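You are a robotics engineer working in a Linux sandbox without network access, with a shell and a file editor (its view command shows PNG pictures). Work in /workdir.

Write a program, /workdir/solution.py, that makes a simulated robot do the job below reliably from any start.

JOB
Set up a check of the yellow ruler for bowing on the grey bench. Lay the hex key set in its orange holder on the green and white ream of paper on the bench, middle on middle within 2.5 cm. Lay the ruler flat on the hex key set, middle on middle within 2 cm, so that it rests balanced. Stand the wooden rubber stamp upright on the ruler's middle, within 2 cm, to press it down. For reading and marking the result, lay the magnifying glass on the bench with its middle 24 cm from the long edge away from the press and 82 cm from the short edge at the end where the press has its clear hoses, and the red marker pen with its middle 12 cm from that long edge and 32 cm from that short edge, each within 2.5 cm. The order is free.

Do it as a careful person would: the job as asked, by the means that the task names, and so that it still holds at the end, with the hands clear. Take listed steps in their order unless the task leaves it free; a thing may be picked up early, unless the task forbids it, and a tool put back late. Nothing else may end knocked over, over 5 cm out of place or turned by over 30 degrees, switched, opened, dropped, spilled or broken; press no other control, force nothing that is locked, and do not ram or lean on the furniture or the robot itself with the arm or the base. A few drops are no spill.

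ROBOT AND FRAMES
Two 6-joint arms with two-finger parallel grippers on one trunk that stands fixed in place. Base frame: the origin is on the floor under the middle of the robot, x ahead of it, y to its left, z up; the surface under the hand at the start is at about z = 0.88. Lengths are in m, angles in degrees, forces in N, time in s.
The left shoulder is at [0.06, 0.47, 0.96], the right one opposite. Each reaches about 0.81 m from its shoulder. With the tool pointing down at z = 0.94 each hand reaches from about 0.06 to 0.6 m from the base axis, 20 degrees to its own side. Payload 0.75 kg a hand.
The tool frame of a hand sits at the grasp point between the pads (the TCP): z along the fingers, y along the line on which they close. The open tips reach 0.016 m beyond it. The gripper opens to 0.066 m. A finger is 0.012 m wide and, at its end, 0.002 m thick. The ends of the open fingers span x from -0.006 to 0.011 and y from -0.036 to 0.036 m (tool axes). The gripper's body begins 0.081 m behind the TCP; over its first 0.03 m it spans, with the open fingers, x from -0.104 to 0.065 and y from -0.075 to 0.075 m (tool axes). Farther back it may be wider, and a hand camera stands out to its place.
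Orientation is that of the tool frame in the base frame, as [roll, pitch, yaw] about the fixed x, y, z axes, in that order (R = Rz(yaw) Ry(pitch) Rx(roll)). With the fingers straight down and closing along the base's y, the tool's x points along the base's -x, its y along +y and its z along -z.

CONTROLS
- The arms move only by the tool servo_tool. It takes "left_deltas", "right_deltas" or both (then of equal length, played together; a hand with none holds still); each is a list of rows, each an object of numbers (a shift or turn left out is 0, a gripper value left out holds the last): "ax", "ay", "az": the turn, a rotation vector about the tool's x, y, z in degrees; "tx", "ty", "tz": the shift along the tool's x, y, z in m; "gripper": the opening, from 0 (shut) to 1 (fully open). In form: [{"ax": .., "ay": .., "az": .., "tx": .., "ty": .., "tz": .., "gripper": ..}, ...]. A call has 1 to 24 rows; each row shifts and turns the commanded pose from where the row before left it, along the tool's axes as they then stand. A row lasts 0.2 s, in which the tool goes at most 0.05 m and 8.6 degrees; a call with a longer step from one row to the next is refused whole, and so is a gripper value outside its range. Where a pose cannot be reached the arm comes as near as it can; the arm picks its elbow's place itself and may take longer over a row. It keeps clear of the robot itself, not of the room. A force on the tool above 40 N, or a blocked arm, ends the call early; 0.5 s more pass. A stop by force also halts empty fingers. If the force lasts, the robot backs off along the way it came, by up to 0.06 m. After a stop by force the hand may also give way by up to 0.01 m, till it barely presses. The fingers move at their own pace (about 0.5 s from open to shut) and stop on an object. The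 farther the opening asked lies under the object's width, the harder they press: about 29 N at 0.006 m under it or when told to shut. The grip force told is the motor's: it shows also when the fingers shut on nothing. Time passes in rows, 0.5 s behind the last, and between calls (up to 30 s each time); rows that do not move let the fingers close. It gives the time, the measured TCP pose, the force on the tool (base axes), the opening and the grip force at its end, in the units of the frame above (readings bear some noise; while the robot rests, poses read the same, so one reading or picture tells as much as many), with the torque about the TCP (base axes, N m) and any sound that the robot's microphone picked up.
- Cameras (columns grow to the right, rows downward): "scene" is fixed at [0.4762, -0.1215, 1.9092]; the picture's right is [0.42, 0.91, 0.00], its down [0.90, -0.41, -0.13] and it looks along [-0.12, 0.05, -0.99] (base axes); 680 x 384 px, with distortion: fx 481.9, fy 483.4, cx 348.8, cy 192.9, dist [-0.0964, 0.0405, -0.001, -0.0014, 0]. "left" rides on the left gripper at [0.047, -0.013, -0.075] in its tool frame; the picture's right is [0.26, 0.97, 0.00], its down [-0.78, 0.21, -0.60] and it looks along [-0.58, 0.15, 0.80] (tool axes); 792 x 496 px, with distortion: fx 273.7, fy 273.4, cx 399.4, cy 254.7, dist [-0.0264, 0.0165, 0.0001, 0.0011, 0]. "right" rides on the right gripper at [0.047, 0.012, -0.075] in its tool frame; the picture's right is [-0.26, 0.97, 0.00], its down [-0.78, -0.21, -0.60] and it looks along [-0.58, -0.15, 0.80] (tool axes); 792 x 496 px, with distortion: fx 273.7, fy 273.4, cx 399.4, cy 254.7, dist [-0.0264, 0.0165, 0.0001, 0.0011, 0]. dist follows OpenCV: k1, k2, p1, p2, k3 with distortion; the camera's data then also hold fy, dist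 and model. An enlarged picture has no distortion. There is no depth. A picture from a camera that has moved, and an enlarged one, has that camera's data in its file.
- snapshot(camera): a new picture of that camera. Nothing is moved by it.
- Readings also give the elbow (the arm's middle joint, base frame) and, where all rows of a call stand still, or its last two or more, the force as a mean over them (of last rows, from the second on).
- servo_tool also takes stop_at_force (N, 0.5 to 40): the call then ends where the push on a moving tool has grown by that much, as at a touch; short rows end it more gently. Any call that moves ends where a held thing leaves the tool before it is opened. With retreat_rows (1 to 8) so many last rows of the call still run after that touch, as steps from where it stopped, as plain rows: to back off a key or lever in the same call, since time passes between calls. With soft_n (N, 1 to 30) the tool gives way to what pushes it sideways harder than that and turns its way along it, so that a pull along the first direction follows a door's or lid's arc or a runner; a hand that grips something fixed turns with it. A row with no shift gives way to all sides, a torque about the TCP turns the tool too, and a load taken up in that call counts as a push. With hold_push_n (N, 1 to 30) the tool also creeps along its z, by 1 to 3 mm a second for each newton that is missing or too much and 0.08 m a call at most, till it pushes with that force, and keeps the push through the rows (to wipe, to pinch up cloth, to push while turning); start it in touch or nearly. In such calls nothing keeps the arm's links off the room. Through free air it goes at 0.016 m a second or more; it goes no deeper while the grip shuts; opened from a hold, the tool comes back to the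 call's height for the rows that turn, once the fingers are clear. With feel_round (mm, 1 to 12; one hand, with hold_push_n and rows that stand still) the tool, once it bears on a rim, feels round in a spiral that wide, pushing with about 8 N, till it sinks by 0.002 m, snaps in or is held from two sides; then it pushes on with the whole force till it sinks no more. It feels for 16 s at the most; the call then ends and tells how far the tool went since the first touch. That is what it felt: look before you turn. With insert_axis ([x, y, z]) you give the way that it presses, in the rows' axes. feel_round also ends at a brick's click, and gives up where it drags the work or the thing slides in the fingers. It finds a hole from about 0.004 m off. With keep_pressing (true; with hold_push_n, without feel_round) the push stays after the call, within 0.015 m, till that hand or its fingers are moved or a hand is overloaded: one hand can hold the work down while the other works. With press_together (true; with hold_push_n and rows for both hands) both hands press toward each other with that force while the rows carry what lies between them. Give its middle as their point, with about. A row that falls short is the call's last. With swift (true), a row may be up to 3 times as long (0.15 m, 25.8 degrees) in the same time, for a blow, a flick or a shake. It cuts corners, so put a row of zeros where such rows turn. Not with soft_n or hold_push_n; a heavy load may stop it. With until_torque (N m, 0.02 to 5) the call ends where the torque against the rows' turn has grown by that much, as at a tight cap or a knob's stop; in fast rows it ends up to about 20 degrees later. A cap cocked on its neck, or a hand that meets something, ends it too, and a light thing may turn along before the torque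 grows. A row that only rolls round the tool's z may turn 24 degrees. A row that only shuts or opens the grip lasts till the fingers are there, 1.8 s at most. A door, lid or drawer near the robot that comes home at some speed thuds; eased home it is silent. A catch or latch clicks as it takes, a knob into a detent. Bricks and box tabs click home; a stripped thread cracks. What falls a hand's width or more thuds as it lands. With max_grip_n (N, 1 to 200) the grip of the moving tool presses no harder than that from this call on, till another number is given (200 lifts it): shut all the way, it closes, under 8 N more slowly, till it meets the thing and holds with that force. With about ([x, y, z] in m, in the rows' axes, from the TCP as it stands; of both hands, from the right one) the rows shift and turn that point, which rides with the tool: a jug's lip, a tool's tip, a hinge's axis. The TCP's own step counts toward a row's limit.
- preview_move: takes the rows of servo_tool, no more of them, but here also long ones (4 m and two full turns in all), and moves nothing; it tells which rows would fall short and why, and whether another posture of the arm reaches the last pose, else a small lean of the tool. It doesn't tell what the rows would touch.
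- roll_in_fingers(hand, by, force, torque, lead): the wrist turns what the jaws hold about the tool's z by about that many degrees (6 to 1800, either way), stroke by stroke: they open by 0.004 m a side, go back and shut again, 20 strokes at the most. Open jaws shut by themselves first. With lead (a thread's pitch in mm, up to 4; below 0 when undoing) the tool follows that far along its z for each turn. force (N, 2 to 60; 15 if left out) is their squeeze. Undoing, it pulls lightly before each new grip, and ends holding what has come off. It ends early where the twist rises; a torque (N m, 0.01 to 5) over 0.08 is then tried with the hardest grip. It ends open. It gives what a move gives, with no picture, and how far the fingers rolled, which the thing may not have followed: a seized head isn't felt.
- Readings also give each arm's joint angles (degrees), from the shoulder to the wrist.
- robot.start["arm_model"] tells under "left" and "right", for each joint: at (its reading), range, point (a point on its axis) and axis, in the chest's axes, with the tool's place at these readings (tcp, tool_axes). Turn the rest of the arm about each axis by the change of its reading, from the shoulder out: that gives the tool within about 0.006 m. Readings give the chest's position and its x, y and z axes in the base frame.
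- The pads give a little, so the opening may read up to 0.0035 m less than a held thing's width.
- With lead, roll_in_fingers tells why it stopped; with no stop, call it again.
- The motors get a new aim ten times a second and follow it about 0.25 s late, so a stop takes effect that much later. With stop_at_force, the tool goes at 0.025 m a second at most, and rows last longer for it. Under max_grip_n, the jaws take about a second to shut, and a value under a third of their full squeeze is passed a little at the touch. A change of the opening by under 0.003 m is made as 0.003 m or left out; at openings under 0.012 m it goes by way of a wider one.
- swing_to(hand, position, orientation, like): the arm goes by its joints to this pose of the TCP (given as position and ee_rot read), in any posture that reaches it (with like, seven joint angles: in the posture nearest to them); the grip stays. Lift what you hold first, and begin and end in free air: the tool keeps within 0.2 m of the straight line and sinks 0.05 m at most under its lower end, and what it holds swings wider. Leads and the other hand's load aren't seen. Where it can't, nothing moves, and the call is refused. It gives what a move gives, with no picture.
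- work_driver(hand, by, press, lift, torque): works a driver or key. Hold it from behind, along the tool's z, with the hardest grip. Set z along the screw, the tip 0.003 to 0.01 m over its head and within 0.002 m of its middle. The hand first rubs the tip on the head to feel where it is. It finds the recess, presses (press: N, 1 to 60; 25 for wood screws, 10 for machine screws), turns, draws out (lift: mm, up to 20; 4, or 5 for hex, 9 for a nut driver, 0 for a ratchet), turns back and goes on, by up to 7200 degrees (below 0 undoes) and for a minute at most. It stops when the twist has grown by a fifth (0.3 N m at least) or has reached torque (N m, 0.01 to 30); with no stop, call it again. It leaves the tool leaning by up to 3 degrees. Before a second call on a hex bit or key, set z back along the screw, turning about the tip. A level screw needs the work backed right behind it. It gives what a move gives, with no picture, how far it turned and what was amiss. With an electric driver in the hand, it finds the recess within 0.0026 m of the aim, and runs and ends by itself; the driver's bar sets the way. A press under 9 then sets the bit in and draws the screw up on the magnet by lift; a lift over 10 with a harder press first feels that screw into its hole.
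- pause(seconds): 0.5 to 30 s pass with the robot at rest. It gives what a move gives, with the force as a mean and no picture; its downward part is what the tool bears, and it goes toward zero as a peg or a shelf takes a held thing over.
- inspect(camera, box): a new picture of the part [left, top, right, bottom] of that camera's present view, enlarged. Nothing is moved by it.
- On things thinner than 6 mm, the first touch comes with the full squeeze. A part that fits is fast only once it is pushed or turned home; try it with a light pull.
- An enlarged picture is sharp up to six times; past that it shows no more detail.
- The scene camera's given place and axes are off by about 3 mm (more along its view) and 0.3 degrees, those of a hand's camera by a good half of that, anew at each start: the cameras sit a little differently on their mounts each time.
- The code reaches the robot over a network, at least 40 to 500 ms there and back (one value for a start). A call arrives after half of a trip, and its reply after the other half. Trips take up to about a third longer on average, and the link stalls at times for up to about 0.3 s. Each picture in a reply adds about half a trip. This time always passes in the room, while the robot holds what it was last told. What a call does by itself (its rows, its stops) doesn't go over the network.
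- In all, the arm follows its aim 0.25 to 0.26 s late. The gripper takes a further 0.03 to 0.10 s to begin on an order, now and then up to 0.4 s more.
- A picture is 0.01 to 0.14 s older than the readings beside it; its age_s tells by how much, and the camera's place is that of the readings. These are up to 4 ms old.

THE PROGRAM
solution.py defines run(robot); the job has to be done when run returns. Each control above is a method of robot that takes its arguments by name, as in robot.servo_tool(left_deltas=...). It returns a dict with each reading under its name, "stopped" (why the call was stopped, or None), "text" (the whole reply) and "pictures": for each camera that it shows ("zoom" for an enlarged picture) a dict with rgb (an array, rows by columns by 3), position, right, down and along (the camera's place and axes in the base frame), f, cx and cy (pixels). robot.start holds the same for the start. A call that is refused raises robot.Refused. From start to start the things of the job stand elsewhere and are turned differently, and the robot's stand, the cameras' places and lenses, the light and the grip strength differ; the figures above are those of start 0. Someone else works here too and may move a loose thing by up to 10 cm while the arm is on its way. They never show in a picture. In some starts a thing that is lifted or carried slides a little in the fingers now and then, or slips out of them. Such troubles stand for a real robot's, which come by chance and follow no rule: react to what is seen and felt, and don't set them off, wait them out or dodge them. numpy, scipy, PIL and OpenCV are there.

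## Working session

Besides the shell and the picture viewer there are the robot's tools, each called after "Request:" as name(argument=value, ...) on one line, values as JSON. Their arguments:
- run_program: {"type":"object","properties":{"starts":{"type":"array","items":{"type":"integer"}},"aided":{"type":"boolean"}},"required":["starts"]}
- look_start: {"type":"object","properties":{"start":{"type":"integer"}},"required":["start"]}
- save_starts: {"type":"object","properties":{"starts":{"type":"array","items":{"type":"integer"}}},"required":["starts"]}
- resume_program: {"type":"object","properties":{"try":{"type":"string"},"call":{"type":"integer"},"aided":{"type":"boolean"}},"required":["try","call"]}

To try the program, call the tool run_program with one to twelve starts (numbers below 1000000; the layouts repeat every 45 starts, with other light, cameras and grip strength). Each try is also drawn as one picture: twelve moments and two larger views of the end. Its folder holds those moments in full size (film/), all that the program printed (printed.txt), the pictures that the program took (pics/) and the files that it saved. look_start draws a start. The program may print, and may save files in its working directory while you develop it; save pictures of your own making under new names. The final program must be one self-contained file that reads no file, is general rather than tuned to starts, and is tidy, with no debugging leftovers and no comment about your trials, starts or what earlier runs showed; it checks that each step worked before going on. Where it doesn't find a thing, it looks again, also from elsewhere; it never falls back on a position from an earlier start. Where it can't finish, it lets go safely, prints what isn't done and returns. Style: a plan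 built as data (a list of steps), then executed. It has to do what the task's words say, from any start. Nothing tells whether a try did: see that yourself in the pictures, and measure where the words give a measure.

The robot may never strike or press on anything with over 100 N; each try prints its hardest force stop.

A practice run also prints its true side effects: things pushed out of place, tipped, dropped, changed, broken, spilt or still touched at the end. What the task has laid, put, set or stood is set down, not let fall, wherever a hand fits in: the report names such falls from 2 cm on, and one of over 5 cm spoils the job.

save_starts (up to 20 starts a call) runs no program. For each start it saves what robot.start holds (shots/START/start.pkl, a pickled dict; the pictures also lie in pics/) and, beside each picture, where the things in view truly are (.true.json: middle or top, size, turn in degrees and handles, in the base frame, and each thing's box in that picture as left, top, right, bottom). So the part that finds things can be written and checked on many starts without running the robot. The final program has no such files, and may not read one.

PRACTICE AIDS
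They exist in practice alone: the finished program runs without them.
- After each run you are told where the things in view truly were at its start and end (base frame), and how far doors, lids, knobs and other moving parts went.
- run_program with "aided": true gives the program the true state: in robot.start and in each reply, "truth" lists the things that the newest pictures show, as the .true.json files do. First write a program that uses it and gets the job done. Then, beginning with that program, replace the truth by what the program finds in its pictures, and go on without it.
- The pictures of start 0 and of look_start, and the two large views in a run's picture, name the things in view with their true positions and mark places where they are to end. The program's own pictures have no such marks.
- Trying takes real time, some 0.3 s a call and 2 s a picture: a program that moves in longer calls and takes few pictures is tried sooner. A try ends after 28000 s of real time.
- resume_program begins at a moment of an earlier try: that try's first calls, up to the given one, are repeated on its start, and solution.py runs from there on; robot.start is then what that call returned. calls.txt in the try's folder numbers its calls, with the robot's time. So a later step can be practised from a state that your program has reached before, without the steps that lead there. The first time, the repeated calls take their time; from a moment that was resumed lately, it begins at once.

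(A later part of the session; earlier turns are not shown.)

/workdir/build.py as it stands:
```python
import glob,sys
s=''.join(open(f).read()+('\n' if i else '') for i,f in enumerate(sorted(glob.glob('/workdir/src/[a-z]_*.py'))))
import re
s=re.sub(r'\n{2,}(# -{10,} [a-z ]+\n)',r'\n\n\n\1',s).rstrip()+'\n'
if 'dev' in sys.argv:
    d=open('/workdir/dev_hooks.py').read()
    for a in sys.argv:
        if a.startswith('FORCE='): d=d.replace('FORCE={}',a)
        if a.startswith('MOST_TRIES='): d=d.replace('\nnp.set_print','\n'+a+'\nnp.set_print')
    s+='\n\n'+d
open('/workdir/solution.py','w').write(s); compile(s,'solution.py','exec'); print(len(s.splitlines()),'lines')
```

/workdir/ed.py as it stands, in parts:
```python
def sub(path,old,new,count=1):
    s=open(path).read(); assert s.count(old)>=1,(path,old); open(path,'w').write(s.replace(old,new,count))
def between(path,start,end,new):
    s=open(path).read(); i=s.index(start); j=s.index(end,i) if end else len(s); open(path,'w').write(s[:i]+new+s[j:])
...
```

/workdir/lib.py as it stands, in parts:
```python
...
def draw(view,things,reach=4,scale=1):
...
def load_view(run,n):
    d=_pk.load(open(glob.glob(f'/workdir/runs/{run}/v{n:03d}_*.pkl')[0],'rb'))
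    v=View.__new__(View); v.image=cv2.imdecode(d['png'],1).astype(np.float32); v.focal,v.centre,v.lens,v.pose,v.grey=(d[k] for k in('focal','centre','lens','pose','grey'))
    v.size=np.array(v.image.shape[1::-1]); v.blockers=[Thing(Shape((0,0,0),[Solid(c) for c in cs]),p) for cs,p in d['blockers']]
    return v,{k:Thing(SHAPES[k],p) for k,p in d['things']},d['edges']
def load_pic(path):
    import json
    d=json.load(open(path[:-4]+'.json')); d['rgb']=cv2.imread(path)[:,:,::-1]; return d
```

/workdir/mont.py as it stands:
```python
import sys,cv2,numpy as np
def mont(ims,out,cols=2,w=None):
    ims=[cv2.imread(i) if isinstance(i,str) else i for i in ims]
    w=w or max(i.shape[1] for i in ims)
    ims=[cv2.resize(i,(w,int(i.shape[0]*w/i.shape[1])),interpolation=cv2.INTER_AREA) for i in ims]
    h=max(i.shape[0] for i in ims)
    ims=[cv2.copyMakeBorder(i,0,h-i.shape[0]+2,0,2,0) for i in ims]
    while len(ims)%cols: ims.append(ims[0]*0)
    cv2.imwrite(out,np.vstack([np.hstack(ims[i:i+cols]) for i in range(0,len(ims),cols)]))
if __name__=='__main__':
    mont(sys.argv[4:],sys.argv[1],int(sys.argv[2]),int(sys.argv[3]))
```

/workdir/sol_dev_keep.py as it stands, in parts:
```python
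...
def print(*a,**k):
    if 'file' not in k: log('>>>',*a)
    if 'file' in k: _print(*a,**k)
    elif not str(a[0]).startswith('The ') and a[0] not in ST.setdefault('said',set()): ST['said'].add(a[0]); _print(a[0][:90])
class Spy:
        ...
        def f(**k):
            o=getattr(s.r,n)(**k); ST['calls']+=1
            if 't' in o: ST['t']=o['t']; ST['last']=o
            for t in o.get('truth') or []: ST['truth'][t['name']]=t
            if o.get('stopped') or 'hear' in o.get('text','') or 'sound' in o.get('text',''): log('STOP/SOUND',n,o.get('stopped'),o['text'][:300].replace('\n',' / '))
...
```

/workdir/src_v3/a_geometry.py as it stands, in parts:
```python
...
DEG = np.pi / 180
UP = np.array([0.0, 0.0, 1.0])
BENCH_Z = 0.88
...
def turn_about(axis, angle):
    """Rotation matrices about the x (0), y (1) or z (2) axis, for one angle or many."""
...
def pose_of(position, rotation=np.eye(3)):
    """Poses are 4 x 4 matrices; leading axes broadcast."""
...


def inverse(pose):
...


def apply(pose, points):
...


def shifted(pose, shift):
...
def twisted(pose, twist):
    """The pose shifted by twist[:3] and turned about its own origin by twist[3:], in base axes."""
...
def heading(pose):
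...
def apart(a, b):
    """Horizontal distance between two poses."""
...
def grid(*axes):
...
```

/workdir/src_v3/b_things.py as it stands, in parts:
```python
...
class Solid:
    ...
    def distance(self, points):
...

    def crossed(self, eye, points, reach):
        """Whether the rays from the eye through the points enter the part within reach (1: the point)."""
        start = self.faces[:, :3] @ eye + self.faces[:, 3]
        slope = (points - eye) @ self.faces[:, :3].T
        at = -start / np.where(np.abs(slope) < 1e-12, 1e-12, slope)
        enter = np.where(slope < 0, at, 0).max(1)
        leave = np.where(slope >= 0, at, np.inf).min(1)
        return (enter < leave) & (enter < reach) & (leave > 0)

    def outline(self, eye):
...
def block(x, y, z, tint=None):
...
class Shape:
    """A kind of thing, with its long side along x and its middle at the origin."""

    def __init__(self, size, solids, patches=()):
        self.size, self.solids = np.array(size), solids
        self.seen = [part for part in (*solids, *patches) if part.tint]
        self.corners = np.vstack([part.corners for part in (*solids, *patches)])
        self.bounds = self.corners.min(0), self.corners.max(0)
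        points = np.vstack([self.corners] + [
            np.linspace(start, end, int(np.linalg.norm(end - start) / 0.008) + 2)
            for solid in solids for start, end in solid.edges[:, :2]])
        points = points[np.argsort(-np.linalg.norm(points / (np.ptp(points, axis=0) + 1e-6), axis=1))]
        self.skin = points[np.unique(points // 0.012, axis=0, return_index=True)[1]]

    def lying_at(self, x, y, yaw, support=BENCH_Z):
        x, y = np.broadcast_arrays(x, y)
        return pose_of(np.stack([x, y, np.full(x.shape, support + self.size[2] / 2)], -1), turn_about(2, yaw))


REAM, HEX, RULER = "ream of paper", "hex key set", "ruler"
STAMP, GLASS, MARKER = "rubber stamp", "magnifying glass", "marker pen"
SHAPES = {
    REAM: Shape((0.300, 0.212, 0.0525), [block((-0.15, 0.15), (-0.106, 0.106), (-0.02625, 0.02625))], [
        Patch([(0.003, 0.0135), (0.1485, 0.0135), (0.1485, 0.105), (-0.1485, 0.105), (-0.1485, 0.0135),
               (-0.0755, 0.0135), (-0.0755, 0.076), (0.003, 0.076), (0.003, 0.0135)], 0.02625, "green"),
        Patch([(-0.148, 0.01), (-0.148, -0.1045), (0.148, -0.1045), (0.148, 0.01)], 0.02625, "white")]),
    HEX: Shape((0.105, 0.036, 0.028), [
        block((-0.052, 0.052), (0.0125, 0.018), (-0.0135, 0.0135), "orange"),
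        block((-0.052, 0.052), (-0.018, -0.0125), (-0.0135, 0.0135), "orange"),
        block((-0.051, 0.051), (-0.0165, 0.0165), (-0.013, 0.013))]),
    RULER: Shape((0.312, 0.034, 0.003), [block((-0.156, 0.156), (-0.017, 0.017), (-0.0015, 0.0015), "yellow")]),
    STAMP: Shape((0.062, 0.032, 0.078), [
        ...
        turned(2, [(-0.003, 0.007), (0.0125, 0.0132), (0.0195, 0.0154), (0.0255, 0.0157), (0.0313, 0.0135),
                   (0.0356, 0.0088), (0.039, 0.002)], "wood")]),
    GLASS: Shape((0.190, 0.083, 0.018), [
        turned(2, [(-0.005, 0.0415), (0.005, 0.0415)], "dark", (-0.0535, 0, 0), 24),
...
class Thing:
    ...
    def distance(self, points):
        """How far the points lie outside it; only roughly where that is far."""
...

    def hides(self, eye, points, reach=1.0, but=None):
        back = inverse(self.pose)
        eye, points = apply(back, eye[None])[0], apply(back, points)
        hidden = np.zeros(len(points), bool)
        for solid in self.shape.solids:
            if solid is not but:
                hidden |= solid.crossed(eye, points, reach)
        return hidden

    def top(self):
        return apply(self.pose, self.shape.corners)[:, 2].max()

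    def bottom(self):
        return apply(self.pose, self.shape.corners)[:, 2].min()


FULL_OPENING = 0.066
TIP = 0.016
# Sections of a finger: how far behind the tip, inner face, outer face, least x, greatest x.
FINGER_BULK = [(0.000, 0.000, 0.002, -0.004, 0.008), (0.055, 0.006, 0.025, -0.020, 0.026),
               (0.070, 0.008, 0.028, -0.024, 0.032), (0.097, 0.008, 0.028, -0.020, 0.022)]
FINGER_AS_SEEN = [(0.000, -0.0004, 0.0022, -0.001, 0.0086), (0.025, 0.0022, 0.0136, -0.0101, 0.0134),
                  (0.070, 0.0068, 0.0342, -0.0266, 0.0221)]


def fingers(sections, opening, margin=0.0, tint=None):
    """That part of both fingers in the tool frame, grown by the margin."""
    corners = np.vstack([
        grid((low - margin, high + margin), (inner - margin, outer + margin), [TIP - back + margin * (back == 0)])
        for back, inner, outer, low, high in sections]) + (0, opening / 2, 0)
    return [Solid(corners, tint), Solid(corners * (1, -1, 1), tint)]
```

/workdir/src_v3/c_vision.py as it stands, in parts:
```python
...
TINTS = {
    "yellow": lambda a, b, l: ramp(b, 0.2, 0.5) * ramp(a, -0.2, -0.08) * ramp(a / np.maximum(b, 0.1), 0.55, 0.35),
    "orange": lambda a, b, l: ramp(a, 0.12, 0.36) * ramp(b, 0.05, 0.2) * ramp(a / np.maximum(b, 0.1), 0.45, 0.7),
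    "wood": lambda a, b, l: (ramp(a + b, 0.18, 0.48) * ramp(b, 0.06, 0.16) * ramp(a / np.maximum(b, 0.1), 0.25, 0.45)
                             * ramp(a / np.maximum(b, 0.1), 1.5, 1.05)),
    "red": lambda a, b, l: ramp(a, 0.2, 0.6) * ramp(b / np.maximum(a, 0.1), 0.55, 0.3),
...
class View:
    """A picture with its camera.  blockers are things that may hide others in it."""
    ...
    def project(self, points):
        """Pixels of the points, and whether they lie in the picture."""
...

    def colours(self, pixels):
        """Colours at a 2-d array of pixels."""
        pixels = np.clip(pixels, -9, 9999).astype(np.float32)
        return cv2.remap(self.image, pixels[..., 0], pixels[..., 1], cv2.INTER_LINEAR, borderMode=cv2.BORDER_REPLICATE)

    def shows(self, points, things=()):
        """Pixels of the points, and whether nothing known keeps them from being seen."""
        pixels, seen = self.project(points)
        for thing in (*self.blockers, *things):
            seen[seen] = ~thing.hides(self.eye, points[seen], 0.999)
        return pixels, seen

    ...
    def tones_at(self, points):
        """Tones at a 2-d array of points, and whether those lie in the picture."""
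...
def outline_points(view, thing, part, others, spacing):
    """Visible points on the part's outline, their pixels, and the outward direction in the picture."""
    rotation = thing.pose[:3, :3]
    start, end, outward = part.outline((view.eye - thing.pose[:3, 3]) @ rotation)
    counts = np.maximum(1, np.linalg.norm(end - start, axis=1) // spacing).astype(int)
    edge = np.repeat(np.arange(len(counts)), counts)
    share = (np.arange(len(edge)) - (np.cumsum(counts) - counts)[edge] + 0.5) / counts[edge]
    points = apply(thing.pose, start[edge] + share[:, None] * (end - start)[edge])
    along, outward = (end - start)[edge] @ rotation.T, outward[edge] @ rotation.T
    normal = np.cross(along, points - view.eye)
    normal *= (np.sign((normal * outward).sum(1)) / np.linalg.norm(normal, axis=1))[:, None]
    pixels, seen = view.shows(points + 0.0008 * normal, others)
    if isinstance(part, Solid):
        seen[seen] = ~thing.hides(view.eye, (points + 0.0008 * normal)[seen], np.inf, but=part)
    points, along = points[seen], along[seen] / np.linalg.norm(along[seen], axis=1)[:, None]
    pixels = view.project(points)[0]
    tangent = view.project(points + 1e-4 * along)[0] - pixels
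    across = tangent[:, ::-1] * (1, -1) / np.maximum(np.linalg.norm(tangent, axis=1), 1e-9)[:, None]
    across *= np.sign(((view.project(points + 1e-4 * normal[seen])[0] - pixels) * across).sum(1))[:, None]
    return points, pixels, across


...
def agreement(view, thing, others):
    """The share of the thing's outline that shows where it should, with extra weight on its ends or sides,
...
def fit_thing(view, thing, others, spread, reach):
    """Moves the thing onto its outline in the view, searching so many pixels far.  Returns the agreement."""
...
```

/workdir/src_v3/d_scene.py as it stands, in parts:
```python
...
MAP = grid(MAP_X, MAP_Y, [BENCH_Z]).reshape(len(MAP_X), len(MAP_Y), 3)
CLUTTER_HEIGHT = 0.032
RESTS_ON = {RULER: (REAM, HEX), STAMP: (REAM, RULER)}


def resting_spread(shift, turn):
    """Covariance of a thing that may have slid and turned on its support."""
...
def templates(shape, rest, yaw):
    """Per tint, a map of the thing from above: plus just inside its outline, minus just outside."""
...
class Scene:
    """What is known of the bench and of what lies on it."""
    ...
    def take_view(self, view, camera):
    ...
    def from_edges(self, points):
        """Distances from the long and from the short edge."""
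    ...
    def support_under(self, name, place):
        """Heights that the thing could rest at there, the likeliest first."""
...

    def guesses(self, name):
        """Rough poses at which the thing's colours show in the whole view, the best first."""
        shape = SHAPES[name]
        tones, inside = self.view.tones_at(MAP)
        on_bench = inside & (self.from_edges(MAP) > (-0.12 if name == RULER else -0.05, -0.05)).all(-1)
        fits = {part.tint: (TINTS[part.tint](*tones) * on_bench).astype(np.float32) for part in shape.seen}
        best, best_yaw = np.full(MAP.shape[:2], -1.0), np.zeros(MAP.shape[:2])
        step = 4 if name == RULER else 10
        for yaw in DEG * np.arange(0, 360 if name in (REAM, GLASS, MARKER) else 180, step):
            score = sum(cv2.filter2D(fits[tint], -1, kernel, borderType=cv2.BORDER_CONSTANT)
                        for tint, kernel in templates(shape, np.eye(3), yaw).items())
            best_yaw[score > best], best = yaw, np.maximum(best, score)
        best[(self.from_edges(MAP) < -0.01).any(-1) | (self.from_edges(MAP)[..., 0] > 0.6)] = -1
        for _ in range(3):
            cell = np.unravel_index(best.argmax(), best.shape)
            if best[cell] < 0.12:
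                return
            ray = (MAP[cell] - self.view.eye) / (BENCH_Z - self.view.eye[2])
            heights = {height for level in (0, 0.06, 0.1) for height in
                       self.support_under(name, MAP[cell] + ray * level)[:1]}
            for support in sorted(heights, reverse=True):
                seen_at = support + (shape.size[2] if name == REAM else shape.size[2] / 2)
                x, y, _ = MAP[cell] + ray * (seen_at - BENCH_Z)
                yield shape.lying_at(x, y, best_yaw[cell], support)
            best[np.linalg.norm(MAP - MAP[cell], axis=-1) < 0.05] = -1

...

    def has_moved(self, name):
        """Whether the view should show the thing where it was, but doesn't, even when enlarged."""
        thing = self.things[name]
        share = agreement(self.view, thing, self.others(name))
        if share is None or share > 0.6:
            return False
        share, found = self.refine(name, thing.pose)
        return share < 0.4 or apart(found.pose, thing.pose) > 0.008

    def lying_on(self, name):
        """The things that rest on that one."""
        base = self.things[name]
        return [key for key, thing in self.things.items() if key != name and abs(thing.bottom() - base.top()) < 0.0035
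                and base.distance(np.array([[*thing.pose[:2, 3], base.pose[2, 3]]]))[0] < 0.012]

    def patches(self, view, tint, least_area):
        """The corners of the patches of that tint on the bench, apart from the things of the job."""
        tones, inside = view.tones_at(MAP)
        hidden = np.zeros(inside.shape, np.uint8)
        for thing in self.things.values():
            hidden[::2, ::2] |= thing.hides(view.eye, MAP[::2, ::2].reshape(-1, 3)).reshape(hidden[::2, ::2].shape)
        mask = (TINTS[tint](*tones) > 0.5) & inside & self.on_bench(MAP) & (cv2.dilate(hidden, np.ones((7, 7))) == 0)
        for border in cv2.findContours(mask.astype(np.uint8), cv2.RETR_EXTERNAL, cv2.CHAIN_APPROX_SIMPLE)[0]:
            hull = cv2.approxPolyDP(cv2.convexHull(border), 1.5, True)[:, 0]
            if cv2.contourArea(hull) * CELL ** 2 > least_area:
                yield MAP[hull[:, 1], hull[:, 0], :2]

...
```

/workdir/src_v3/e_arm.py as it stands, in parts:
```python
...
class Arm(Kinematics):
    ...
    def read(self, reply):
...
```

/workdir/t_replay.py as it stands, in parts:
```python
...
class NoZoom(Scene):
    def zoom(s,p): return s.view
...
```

View /workdir/pics/m.jpg

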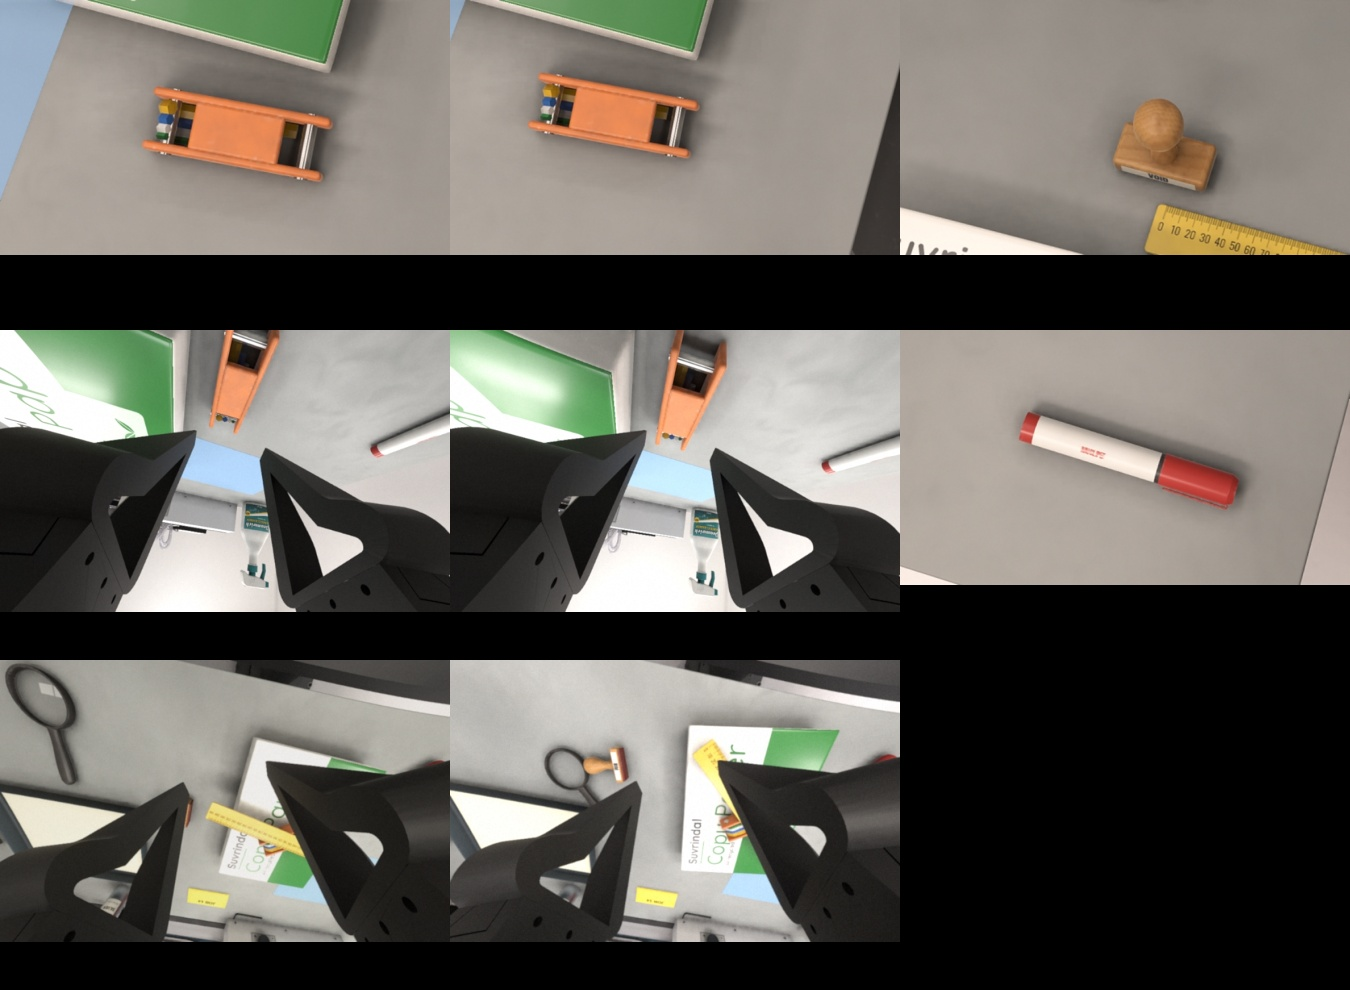

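```bash
cd /workdir && cat ed.py && cat > /tmp/e1.py <<'E'
exec(open('ed.py').read())
# ---------------- things
sub(T,'''    def crossed(self, eye, points, reach):
        """Whether the rays from the eye through the points enter the part within reach (1: the point)."""
''','''    def entry(self, eye, points):
        """Where the rays from the eye (0) through the points (1) enter the part; infinite if they miss it."""
''')
sub(T,"        return (enter < leave) & (enter < reach) & (leave > 0)\n","        return np.where((enter < leave) & (leave > 0), enter, np.inf)\n")
sub(T,'''    """A kind of thing, with its long side along x and its middle at the origin."""

    def __init__(self, size, solids, patches=()):
        self.size, self.solids = np.array(size), solids
''','''    """A kind of thing, with its long side along x and its middle at the origin.  Its rests are the ways
    it can lie on a level surface: as it should, or toppled."""

    def __init__(self, size, solids, patches=(), toppled=()):
        self.size, self.solids, self.rests = np.array(size), solids, [np.eye(3), *toppled]
''')
between(T,"    def lying_at(self","\n\nREAM, HEX",'''    def lying_at(self, x, y, yaw, support=BENCH_Z, rest=np.eye(3)):
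        height = support - (self.corners @ rest[2]).min()
        return pose_of(np.stack(np.broadcast_arrays(x, y, height), -1), turn_about(2, yaw) @ rest)

    def rest_near(self, pose):
        return max(self.rests, key=lambda rest: rest[2] @ pose[2, :3])
''')
sub(T,'''        block((-0.052, 0.052), (0.0125, 0.018), (-0.0135, 0.0135), "orange"),
        block((-0.052, 0.052), (-0.018, -0.0125), (-0.0135, 0.0135), "orange"),
        block((-0.051, 0.051), (-0.0165, 0.0165), (-0.013, 0.013))]),
''','''        block((-0.052, 0.052), (0.0125, 0.018), (-0.014, 0.014), "orange"),
        block((-0.052, 0.052), (-0.018, -0.0125), (-0.014, 0.014), "orange"),
        block((-0.051, 0.051), (-0.0165, 0.0165), (-0.0135, 0.0135))], toppled=[turn_about(0, 90 * DEG)]),
''')
sub(T,'''                   (0.0356, 0.0088), (0.039, 0.002)], "wood")]),
''','''                   (0.0356, 0.0088), (0.039, 0.002)], "wood")],
        toppled=[turn_about(0, 90 * DEG), turn_about(1, 107 * DEG)]),
''')
between(T,"    def hides(self","    def top(self",'''    def entry(self, eye, points, but=None):
        back = inverse(self.pose)
        eye, points = apply(back, eye[None])[0], apply(back, points)
        return np.min([np.full(len(points), np.inf)]
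                      + [solid.entry(eye, points) for solid in self.shape.solids if solid is not but], 0)

    def surface(self, places, side=1):
        """Height of its top (side 1) or its underside (side -1) at those places; infinitely far where it isn't."""
        far = self.pose[:3, 3] + 100 * side * UP
        return far[2] - 100 * side * self.entry(far, np.c_[places[:, :2], np.full(len(places), self.pose[2, 3])])

    def underside(self):
        corners = apply(self.pose, self.shape.corners)
        places = grid(*(np.arange(corners[:, k].min(), corners[:, k].max(), 0.003) for k in (0, 1)))
        heights = self.surface(places, -1)
        return np.c_[places, heights][np.isfinite(heights)]

    def lies_on(self, other):
        """Whether it lies on the other, or closely over it."""
        underside = self.underside()
        return (np.abs(underside[:, 2] - other.surface(underside) - 0.012) < 0.018).sum() > 3

    def is_level(self):
        return self.shape.rest_near(self.pose)[2] @ self.pose[2, :3] > np.cos(1.5 * DEG)

''')
sub(T,'''        return apply(self.pose, self.shape.corners)[:, 2].min()
''','''        return apply(self.pose, self.shape.corners)[:, 2].min()


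def ground(places, things):
    """Height of the highest surface at those places."""
    return np.max([np.full(len(places), BENCH_Z)] + [thing.surface(places) for thing in things], 0)


def settled(shape, pose, supports):
    """The pose in which the thing comes to rest on the supports, with its middle staying over its place."""
    for _ in range(5):
        underside = Thing(shape, pose).underside()
        lifts = np.c_[underside[:, :2] - pose[:2, 3], ground(underside, supports) - underside[:, 2]]
        planes = ConvexHull(np.vstack([lifts, -UP])).equations
        planes = planes[planes[:, 2] > 0.01]
        x, y, z, offset = planes[(planes[:, 3] / planes[:, 2]).argmax()]
        pose = twisted(pose, np.r_[0, 0, -offset / z, np.clip(np.arctan2((-y, x), z), -0.5, 0.5), 0])
    return pose
''')
# ---------------- vision
sub(V,"seen[seen] = ~thing.hides(self.eye, points[seen], 0.999)","seen[seen] = thing.entry(self.eye, points[seen]) > 0.999")
sub(V,"seen[seen] = ~thing.hides(view.eye, (points + 0.0008 * normal)[seen], np.inf, but=part)","seen[seen] = np.isinf(thing.entry(view.eye, (points + 0.0008 * normal)[seen], but=part))")
sub(V,'''    def colours(self, pixels):''','''    def at_height(self, pose, height):
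        """The pose moved along its line of sight to that height."""
        ray = pose[:3, 3] - self.eye
        return shifted(pose, ray * (height - pose[2, 3]) / ray[2])

    def colours(self, pixels):''')
# ---------------- scene
sub(S,"            hidden[::2, ::2] |= thing.hides(view.eye, MAP[::2, ::2].reshape(-1, 3)).reshape(hidden[::2, ::2].shape)",
      "            hidden[::2, ::2] |= thing.entry(view.eye, MAP[::2, ::2].reshape(-1, 3)).reshape(hidden[::2, ::2].shape) < 1")
sub(S,'''RESTS_ON = {RULER: (REAM, HEX), STAMP: (REAM, RULER)}
''','''RESTS_ON = {RULER: (REAM, HEX), STAMP: (REAM, RULER)}
LOOSE_SPREAD = np.diag([0.005, 0.005, 0.008, 0.1, 0.1, 0.05]) ** 2
''')
between(S,"    def guesses(self","    def has_moved",'''    def guesses(self, name, rest):
        """Rough poses in that rest at which the thing's colours show in the whole view, the best first."""
        shape = SHAPES[name]
        tones, inside = self.view.tones_at(MAP)
        on_bench = inside & (self.from_edges(MAP) > (-0.12 if name == RULER else -0.05, -0.05)).all(-1)
        fits = {part.tint: (TINTS[part.tint](*tones) * on_bench).astype(np.float32) for part in shape.seen}
        best, best_yaw = np.full(MAP.shape[:2], -1.0), np.zeros(MAP.shape[:2])
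        for yaw in DEG * np.arange(0, 180 if name in (RULER, HEX) else 360, 4 if name == RULER else 10):
            score = sum(cv2.filter2D(fits[tint], -1, kernel, borderType=cv2.BORDER_CONSTANT)
                        for tint, kernel in templates(shape, rest, yaw).items())
            best_yaw[score > best], best = yaw, np.maximum(best, score)
        best[(self.from_edges(MAP) < -0.01).any(-1) | (self.from_edges(MAP)[..., 0] > 0.6)] = -1
        for _ in range(3):
            cell = np.unravel_index(best.argmax(), best.shape)
            if best[cell] < 0.12:
                return
            seen = pose_of(MAP[cell])
            supports = {self.support_under(name, self.view.at_height(seen, BENCH_Z + rise)[:3, 3])[0]
                        for rise in (0, 0.06, 0.1)}
            for support in sorted(supports, reverse=True):
                middle = shape.lying_at(0, 0, 0, support, rest)[2, 3]
                x, y = self.view.at_height(seen, middle + (name == REAM) * shape.size[2] / 2)[:2, 3]
                yield shape.lying_at(x, y, best_yaw[cell], support, rest)
            best[np.linalg.norm(MAP - MAP[cell], axis=-1) < 0.05] = -1

    def tipped(self, name, pose):
        """The thing as it would rest on the others, somewhere along the line of sight through that pose."""
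        above = self.lying_on(name) if name in self.things else []
        supports = [thing for key, thing in self.things.items() if key not in (name, *above)] + self.clutter
        for _ in range(3):
            rested = settled(SHAPES[name], pose, supports)
            pose = self.view.at_height(pose_of(pose[:3, 3], rested[:3, :3]), rested[2, 3])
        return Thing(SHAPES[name], pose)

    def is_possible(self, name, thing):
        """Whether something bears the thing there, and it doesn't reach into another."""
        borne = np.isclose(self.support_under(name, thing.pose[:3, 3]), thing.bottom(), atol=0.005).any()
        return (borne or not thing.is_level()) and all(
            other.distance(apply(thing.pose, thing.shape.skin)).min() > -0.005
            for key, other in self.things.items() if key != name and key not in self.unsure)

    def refine(self, name, pose):
        """Fits the thing in an enlarged view, lying level or tipped over an edge.  Returns the share of its
        outline that agrees, and the thing."""
        shape, others = SHAPES[name], self.others(name)
        view = self.zoom(apply(pose, shape.corners))
        reach = int(0.012 * view.focal[0] / (view.eye[2] - BENCH_Z))
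        fits = []
        for turn in (0, 45, 90, 135) if name == STAMP and pose[2, 2] > 0.9 else (0,):
            thing = Thing(shape, twisted(pose, np.r_[0, 0, 0, 0, 0, turn * DEG]))
            fits.append((fit_thing(view, thing, others, resting_spread(0.02, 0.3), reach), thing))
        raised = self.view.at_height(pose, max(pose[2, 3], BENCH_Z + 0.04))
        if name != REAM and not (thing := self.tipped(name, raised)).is_level():
            for _ in range(2):
                fit_thing(view, thing, others, resting_spread(0.02, 0.3), reach)
                thing = self.tipped(name, thing.pose)
            if not thing.is_level():
                fits.append((fit_thing(view, thing, others, LOOSE_SPREAD / 4, reach // 2) - 0.03, thing))
        return max([(0.0, None)] + [(share, thing) for share, thing in fits if self.is_possible(name, thing) and
                                    apart(self.view.at_height(thing.pose, pose[2, 3]), pose) < 0.03],
                   key=lambda pair: pair[0])

    def confirm(self, name):
        """Looks for the thing where it was last, and forgets it if it isn't there."""
        share, thing = agreement(self.view, self.things[name], self.others(name)), self.things[name]
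        if share is not None:
            share, thing = self.refine(name, thing.pose)
        if name in self.unsure if share is None else share < 0.55:
            del self.things[name]
        else:
            self.things[name] = thing
        self.unsure.discard(name)

    def search(self, name):
        """Looks for the thing all over the view."""
        best, found = 0.58, None
        for pose in (pose for rest in SHAPES[name].rests for pose in self.guesses(name, rest)):
            best, found = max((best, found), self.refine(name, pose), key=lambda pair: pair[0])
            if best > 0.85:
                break
        if found:
            self.things[name] = found

''')
between(S,"    def lying_on(self","    def patches",'''    def lying_on(self, name):
        return [key for key, thing in self.things.items() if key not in (name, REAM) and thing.lies_on(self.things[name])]

''')
E
python3 /tmp/e1.py && python3 build.py && cat t_scene.py lib.py t_replay.py | cut -c1-220
```

```text
def sub(path,old,new,count=1):
    s=open(path).read(); assert s.count(old)>=1,(path,old); open(path,'w').write(s.replace(old,new,count))
def between(path,start,end,new):
    s=open(path).read(); i=s.index(start); j=s.index(end,i) if end else len(s); open(path,'w').write(s[:i]+new+s[j:])
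G,T,V,S,A,P,J=['src/'+n+'.py' for n in ('a_geometry','b_things','c_vision','d_scene','e_arm','f_planner','g_job')]
1575 lines
from lib import *
import pickle,time,json,sys
from mont import mont
class Fake:
    def __init__(s,D): s.D=D; s.n=0
    def snapshot(s,camera): return {'pictures':{'scene':s.D['scene']}}
    def inspect(s,camera,box):
        s.n+=1; v=View(s.D['scene']); c=np.array([(box[0]+box[2])/2,(box[1]+box[3])/2])
        for n,z in s.D.get('zoom',[]):
            zz=View(z); cc=((zz.size/2-zz.centre)/zz.focal)*v.focal+v.centre
            if np.linalg.norm(cc-c)<14 and n==s.name: return {'pictures':{'zoom':z}}
        return {'pictures':{'zoom':s.D['scene']}}
def data(src):
    if src=='runs':
        for s in (3,7,14,17,22,23,25,26): yield s,pickle.load(open(f'runs/011_start{s}/log.pkl','rb'))
    else:
        for s in range(35): yield s,dict(scene=pickle.load(open(f'shots/{s}/start.pkl','rb'))['pictures']['scene'],truth=json.load(open(f'shots/{s}/pics/000_scene.true.json'))['things'])
def survey(D):
    F=Fake(D); S=Scene(F); S.look(); S.measure_bench()
    for n in SHAPES: F.name=n; S.search(n)
    F.name=None; S.find_cards(); S.find_clutter(S.view); return S,F
if __name__=='__main__':
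    ims=[]
    for s,D in data(sys.argv[1]):
        t0=time.time()
        try: S,F=survey(D)
        except Trouble as e: print(s,e); continue
        T=true_things(D['truth']); b=[t for t in D['truth'] if t['name']=='layout bench'][0]['top']
        if REAM not in S.things: print(s,'NO REAM',S.view.grey); continue
        bias=S.things[REAM].pose[:2,3]-T[REAM].pose[:2,3]
        o=f"{s:2d} bias{(bias*1e3).round()} goals"+''.join(str(((S.bench_place(a,c)-bias-(b[0]-.35+a,b[1]+.8-c))*1e3).round()) for a,c in ((.24,.82),(.12,.32)))
        for n in SHAPES:
            if n not in S.things: o+=f' {n[:3]}:MISSING'; continue
            e=twist_between(T[n].pose,S.things[n].pose)
            o+=f" {n[:3]}:{(e[0]-bias[0])*1e3:.0f},{(e[1]-bias[1])*1e3:.0f},{wrapped(e[5],np.pi)/DEG:.0f}"+('Z!' if abs(e[2])>.001 else '')
        import re
        if len(sys.argv)>2 or 'MISS' in o or any(abs(int(v))>6 for v in re.findall(r'-?\d+',o.split('goals')[1])): print(o,F.n,len(S.cards),len(S.clutter),round(time.time()-t0,1))
        if len(ims)<4: S.view.blockers=S.clutter; ims.append(draw(S.view,list(S.things.values())+S.cards))
    mont(ims,'pics/a.png',2)
import glob
for _f in sorted(glob.glob('/workdir/'+__import__('os').environ.get('SRC','src')+'/[a-z]_*.py')): exec(compile(open(_f).read(),_f,'exec'))
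np.set_printoptions(precision=3,suppress=True,linewidth=170)
def draw(view,things,reach=4,scale=1):
    im=cv2.resize(view.image[:,:,::-1].astype('u1'),None,fx=scale,fy=scale,interpolation=cv2.INTER_CUBIC)
    for b in view.blockers:
        for s in b.shape.solids:
            a,e,_=s.outline(apply(inverse(b.pose),view.eye[None])[0])
            for p,q in zip(apply(b.pose,a),apply(b.pose,e)):
                px,ok=view.project(p+np.linspace(0,1,30)[:,None]*(q-p))
                for u in px[ok]: cv2.circle(im,tuple(((u+.5)*scale-.5).round().astype(int)),0,(255,255,0),-1)
    for t in things:
        pts,off,_=match_outline(view,t,[o for o in things if o is not t],reach)
        for u,o in zip(view.project(pts)[0],off):
            cv2.circle(im,tuple(((u+.5)*scale-.5).round().astype(int)),1,(0,0,255) if not np.isfinite(o) else (255,0,0) if abs(o)<2 else (255,0,255),-1)
    return im
def true_things(truth):
    out={}
    for t in truth:
        if t['name'] in SHAPES: out[t['name']]=Thing(SHAPES[t['name']],SHAPES[t['name']].lying_at(t['centre'][0],t['centre'][1],(t['yaw']-180)*DEG))
    return out
def tcp_of(r,h): return pose_of(r[h+'_position'],Rotation.from_euler('xyz',r[h+'_ee_rot'],degrees=True).as_matrix())
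import pickle as _pk
def load_view(run,n):
    d=_pk.load(open(glob.glob(f'/workdir/runs/{run}/v{n:03d}_*.pkl')[0],'rb'))
    v=View.__new__(View); v.image=cv2.imdecode(d['png'],1).astype(np.float32); v.focal,v.centre,v.lens,v.pose,v.grey=(d[k] for k in('focal','centre','lens','pose','grey'))
    v.size=np.array(v.image.shape[1::-1]); v.blockers=[Thing(Shape((0,0,0),[Solid(c) for c in cs]),p) for cs,p in d['blockers']]
    return v,{k:Thing(SHAPES[k],p) for k,p in d['things']},d['edges']
def load_pic(path):
    import json
    d=json.load(open(path[:-4]+'.json')); d['rgb']=cv2.imread(path)[:,:,::-1]; return d
from t_plan import *
class NoZoom(Scene):
    def zoom(s,p): return s.view
def job_at(run,n=None):
    ns=sorted(int(f.split('/')[-1][1:4]) for f in glob.glob(f'runs/{run}/v*_scene.pkl'))
    J=Job(R0()); S=J.scene=NoZoom(None); v,S.things,S.edges=load_view(run,ns[0])
    S.take_view(View(load_pic(f'runs/{run}/pics/003_scene.png')),'scene'); S.find_clutter(S.view)
    S.view,S.things,_=load_view(run,n or ns[-1])
    for a in J.arms: a.joints=a.solve(a.rest_pose)
    return J
```

```bash
cd /workdir && cat > /tmp/e2.py <<'E'
exec(open('ed.py').read())
between(S,"    def tipped(self","    def is_possible",'''    def tipped(self, name, pose):
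        """The thing as it would rest on the others, somewhere along the line of sight through that pose.
        None if it would lie level."""
        above = self.lying_on(name) if name in self.things else []
        supports = [thing for key, thing in self.things.items() if key not in (name, *above)] + self.clutter
        for _ in range(3):
            thing = Thing(SHAPES[name], settled(SHAPES[name], pose, supports))
            if np.ptp(ground(thing.underside(), supports)) < 0.005:
                return None
            pose = self.view.at_height(pose_of(pose[:3, 3], thing.pose[:3, :3]), thing.pose[2, 3])
        return None if thing.is_level() else Thing(SHAPES[name], pose)

''')
between(S,"        fits = []\n","    def confirm",'''        rest, fits = shape.rest_near(pose), []
        level = shape.lying_at(*pose[:2, 3], heading(pose @ pose_of(0 * UP, rest.T)),
                               self.support_under(name, pose[:3, 3])[0], rest)
        for turn in (0, 45, 90, 135) if name == STAMP and level[2, 2] > 0.9 else (0,):
            thing = Thing(shape, twisted(pose if Thing(shape, pose).is_level() else level, np.r_[0, 0, 0, 0, 0, turn * DEG]))
            fits.append((fit_thing(view, thing, others, resting_spread(0.02, 0.3), reach), thing))
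        thing = name != REAM and self.tipped(name, self.view.at_height(pose, max(pose[2, 3], BENCH_Z + 0.04)))
        for _ in range(2):
            if thing:
                fit_thing(view, thing, others, resting_spread(0.02, 0.3), reach)
                thing = self.tipped(name, thing.pose)
        if thing:
            fits.append((fit_thing(view, thing, others, LOOSE_SPREAD / 4, reach // 2) - 0.03, thing))
        return max([(0.0, None)] + [(share, thing) for share, thing in fits if self.is_possible(name, thing) and
                                    apart(self.view.at_height(thing.pose, pose[2, 3]), pose) < 0.03],
                   key=lambda pair: pair[0])

''')
E
python3 /tmp/e2.py && cat > t_tip.py <<'E'
from lib import *
import sys,time
# t_tip.py run scene_pic_no name : re-search one thing using the saved zooms after that scene picture
def scene_at(run,vn,pn):
    class F:
        zs=[load_pic(f) for f in sorted(glob.glob(f'runs/{run}/pics/*zoom.png')) if pn<int(f.split('/')[-1].split('_')[0])<pn+25]
    S=Scene(None); v,S.things,S.edges=load_view(run,vn); S.take_view(View(load_pic(f'runs/{run}/pics/{pn:03d}_scene.png')),'scene')
    def zoom(points):
        best=(0,S.view)
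        for z in F.zs:
            zv=View(z); zv.grey=S.view.grey
            if zv.project(points)[1].all() and zv.focal[0]>best[0]:
                (near,a),(far,b)=zv.project(MAP[::2,::2]),S.view.project(MAP[::2,::2]); zv.grey=S.view.grey*np.median((zv.colours(near)+1)[a&b]/(S.view.colours(far)+1)[a&b],0); best=(zv.focal[0],zv)
        S.last=best[1]; return best[1]
    S.zoom=zoom; return S
def desc(t): return f"{(t.pose[:3,3]*1e3).round()} rpy {Rotation.from_matrix(t.pose[:3,:3]).as_euler('xyz',degrees=True).round()}" if t else 'None'
if __name__=='__main__':
    from mont import mont
    ims=[]
    for a in sys.argv[1:]:
        run,vn,pn,name=a.split(','); name=[k for k in SHAPES if k.startswith(name)][0]
        S=scene_at(run,int(vn),int(pn)); old=S.things.pop(name,None); r=S.refine
        def refine(n,p):
            s,t=r(n,p); print('   ',desc(Thing(SHAPES[n],p)),'->',round(s,2),desc(t),int(S.last.focal[0])); return s,t
        S.refine=refine; t0=time.time(); S.search(name); t=S.things.get(name); print(a,'old',desc(old),'new',desc(t),round(time.time()-t0,1))
        if t:
            v=S.zoom(apply(t.pose,t.shape.corners)); im=draw(v,list(S.things.values())); 
            if v is S.view: c=v.project(t.pose[:3,3])[0].astype(int); im=draw(v,list(S.things.values()),scale=3)[max(0,3*c[1]-190):3*c[1]+190,max(0,3*c[0]-300):3*c[0]+300]
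            ims.append(cv2.resize(im,(600,380)))
    while len(ims)%2: ims.append(0*ims[0])
    cv2.imwrite('pics/m.jpg',np.vstack([np.hstack(ims[i:i+2]) for i in range(0,len(ims),2)]))
E
for s in 48 51 52 56; do ls runs/015_start$s/v*_scene.pkl | tail -1; done
python3 t_tip.py 015_start50,49,296,rul 015_start50,58,334,rul 015_start50,107,603,rul 015_start50,101,584,rul
```

```text
runs/015_start48/v124_scene.pkl
runs/015_start51/v120_scene.pkl
runs/015_start52/v128_scene.pkl
runs/015_start56/v126_scene.pkl
    [491. -51. 962.] rpy [ 0.  0. 32.] -> 0.85 [480. -57. 962.] rpy [ 0.  0. 30.] 1819
    [455. -83. 934.] rpy [ 0.  0. 32.] -> 0.43 [458. -80. 934.] rpy [ 0.  0. 30.] 1635
    [540. -33. 934.] rpy [ 0.  0. 28.] -> 0.36 [536. -26. 958.] rpy [-3. 10. 27.] 1014
015_start50,49,296,rul old [480. -58. 962.] rpy [ 0.  0. 30.] new [480. -57. 962.] rpy [ 0.  0. 30.] 1.5
    [503. -60. 962.] rpy [ 0.  0. 28.] -> 0.42 [505. -59. 961.] rpy [  4. -10.  32.] 1819
    [544. -37. 962.] rpy [ 0.  0. 28.] -> 0.36 [544. -37. 962.] rpy [ 0.  0. 29.] 1639
    [552. -43. 934.] rpy [ 0.  0. 28.] -> 0.35 [552. -42. 934.] rpy [ 0.  0. 29.] 1816
    [467. -90. 934.] rpy [ 0.  0. 28.] -> 0.44 [477. -84. 934.] rpy [ 0.  0. 29.] 1651
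015_start50,58,334,rul old [ 438. -119.  934.] rpy [ 0.  0. 22.] new None 2.2
    [ 352. -269.  882.] rpy [ 0.  0. 48.] -> 0.97 [ 354. -257.  909.] rpy [ 10. -10.  52.] 1464
015_start50,107,603,rul old [ 362. -262.  882.] rpy [ 0.  0. 49.] new [ 354. -257.  909.] rpy [ 10. -10.  52.] 1.0
    [ 355. -227.  882.] rpy [ 0.  0. 44.] -> 0.97 [ 345. -226.  913.] rpy [ 13. -11.  47.] 1523
015_start50,101,584,rul old [ 359. -252.  882.] rpy [ 0.  0. 47.] new [ 345. -226.  913.] rpy [ 13. -11.  47.] 1.0
```

```bash
cd /workdir && python3 - <<'E'
from t_tip import *
from mont import mont
ims=[]
for vn,pn in((49,296),(58,334)):
    S=scene_at('015_start50',vn,pn); t=S.things[RULER]
    for f in sorted(glob.glob('runs/015_start50/pics/*zoom.png')):
        n=int(f.split('/')[-1].split('_')[0])
        if pn<n<pn+22:
            z=View(load_pic(f)); 
            if 1400<z.focal[0]<2000 and z.project(S.things[HEX].pose[:3,3])[1] and len(ims)<(2 if vn==49 else 4): ims.append(cv2.resize(draw(z,[S.things[HEX]]),(640,int(640*z.size[1]/z.size[0])))); print(f,z.focal)
H=max(i.shape[0] for i in ims); ims=[np.pad(i,((0,H-i.shape[0]),(0,0),(0,0))) for i in ims]
cv2.imwrite('pics/m.jpg',np.vstack([np.hstack(ims[i:i+2]) for i in range(0,len(ims),2)])); print(S.view.eye)
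E
```

```text
runs/015_start50/pics/298_zoom.png [1819.3 1819.3]
runs/015_start50/pics/299_zoom.png [1635.2 1635.2]
runs/015_start50/pics/336_zoom.png [1819.3 1819.3]
runs/015_start50/pics/337_zoom.png [1621.6 1621.6]
[0.278 0.137 1.905]
```

View /workdir/pics/m.jpg

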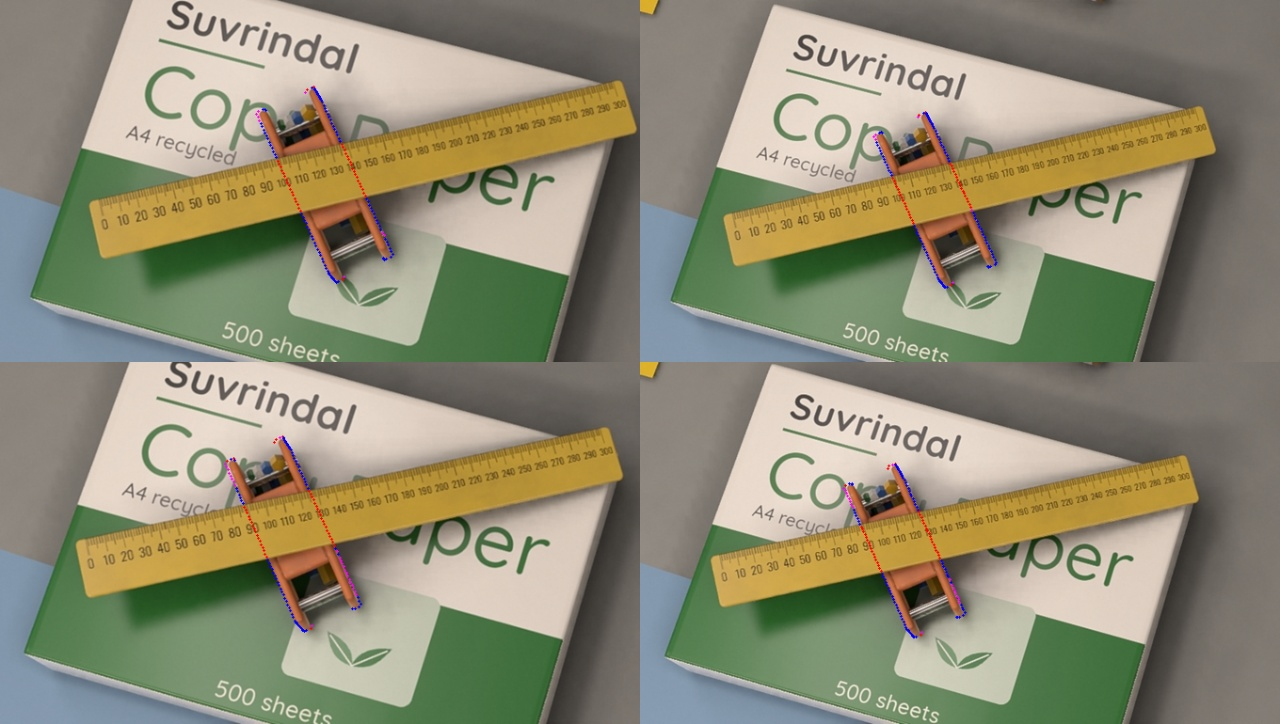

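```bash
cd /workdir && cat > /tmp/e3.py <<'E'
exec(open('ed.py').read())
between(T,"def settled(","\n\nFULL_OPENING",'''def settled(shape, pose, supports):
    """The pose in which the thing comes to rest on the supports, with its middle staying over its place.
    If it is about to tip lengthwise, it does."""
    for _ in range(5):
        underside = Thing(shape, pose).underside()
        lifts = np.c_[underside[:, :2] - pose[:2, 3], ground(underside, supports) - underside[:, 2]]
        planes = ConvexHull(np.vstack([lifts, -UP])).equations
        planes = -(planes / planes[:, 2:3])[planes[:, 2] > 0.01]
        slopes = planes[:, :2] @ pose[:2, 0] + pose[2, 0]
        rise_x, rise_y, _, lift = planes[(planes[:, 3] - 0.006 * np.abs(slopes)).argmin()]
        pose = twisted(pose, np.r_[0, 0, lift, np.clip(np.arctan((rise_y, -rise_x)), -0.5, 0.5), 0])
    return pose
''')
sub(T,"        planes = -(planes / planes[:, 2:3])[planes[:, 2] > 0.01]\n","        planes = planes[planes[:, 2] > 0.01]\n        planes /= -planes[:, 2:3]\n")
between(S,"        reach = int(0.012 * view.focal[0]","    def confirm",'''        reach = int((0.025 if name == RULER else 0.012) * view.focal[0] / (view.eye[2] - BENCH_Z))
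        if not Thing(shape, pose).is_level():
            pose = shape.lying_at(*pose[:2, 3], heading(pose), self.support_under(name, pose[:3, 3])[0],
                                  shape.rest_near(pose))
        fits = []
        for turn in (0, 45, 90, 135) if name == STAMP and pose[2, 2] > 0.9 else (0,):
            thing = Thing(shape, twisted(pose, np.r_[0, 0, 0, 0, 0, turn * DEG]))
            fits.append((fit_thing(view, thing, others, resting_spread(0.02, 0.3), reach), thing))
        level = max(fits, key=lambda pair: pair[0])[1].pose
        thing = name != REAM and self.tipped(name, self.view.at_height(level, max(level[2, 3], BENCH_Z + 0.04)))
        for _ in range(2):
            if thing:
                fit_thing(view, thing, others, resting_spread(0.02, 0.3), reach)
                thing = self.tipped(name, thing.pose)
        if thing:
            fits.append((fit_thing(view, thing, others, LOOSE_SPREAD / 4, reach // 2) - 0.03, thing))
        return max([(0.0, None)] + [(share, thing) for share, thing in fits if self.is_possible(name, thing) and
                                    apart(self.view.at_height(thing.pose, pose[2, 3]), pose) < 0.035],
                   key=lambda pair: pair[0])

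''')
E
python3 /tmp/e3.py; python3 t_tip.py 015_start50,49,296,rul 015_start50,58,334,rul 015_start50,107,603,rul 015_start50,101,584,rul; for s in 48 51 52 56; do grep -m1 -B40 "not to be seen" runs/015_start$s/dev.txt | grep "survey v" | cut -c1-30; ls runs/015_start$s/pics | grep scene.png | tail -14 | tr '\n' ' '; done
```

```text
    [491. -51. 962.] rpy [ 0.  0. 32.] -> 0.97 [477. -61. 959.] rpy [  4. -10.  33.] 1819
015_start50,49,296,rul old [480. -58. 962.] rpy [ 0.  0. 30.] new [477. -61. 959.] rpy [  4. -10.  33.] 1.0
    [503. -60. 962.] rpy [ 0.  0. 28.] -> 0.97 [489. -69. 957.] rpy [ 4. -9. 32.] 1819
015_start50,58,334,rul old [ 438. -119.  934.] rpy [ 0.  0. 22.] new [489. -69. 957.] rpy [ 4. -9. 32.] 1.0
    [ 352. -269.  882.] rpy [ 0.  0. 48.] -> 0.97 [ 354. -257.  909.] rpy [ 10. -10.  52.] 1464
015_start50,107,603,rul old [ 362. -262.  882.] rpy [ 0.  0. 49.] new [ 354. -257.  909.] rpy [ 10. -10.  52.] 1.0
    [ 355. -227.  882.] rpy [ 0.  0. 44.] -> 0.97 [ 345. -226.  913.] rpy [ 13. -11.  47.] 1523
015_start50,101,584,rul old [ 359. -252.  882.] rpy [ 0.  0. 47.] new [ 345. -226.  913.] rpy [ 13. -11.  47.] 1.0
[336 t487] survey v61  rea:0.5
273_scene.png 308_scene.png 317_scene.png 320_scene.png 341_scene.png 370_scene.png 397_scene.png 424_scene.png 451_scene.png 478_scene.png 505_scene.png 532_scene.png 559_scene.png 586_scene.png [444 t548] survey v78  rea:0.4
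[477 t617] survey v85  rea:0.4
367_scene.png 377_scene.png 380_scene.png 408_scene.png 441_scene.png 451_scene.png 454_scene.png 471_scene.png 483_scene.png 511_scene.png 538_scene.png 565_scene.png 592_scene.png 619_scene.png [382 t499] survey v72  rea:0.4
299_scene.png 321_scene.png 351_scene.png 361_scene.png 364_scene.png 385_scene.png 414_scene.png 441_scene.png 468_scene.png 496_scene.png 523_scene.png 551_scene.png 579_scene.png 607_scene.png [468 t634] survey v84  rea:0.4
383_scene.png 393_scene.png 397_scene.png 417_scene.png 442_scene.png 451_scene.png 455_scene.png 475_scene.png 502_scene.png 528_scene.png 554_scene.png 580_scene.png 606_scene.png 632_scene.png 
```

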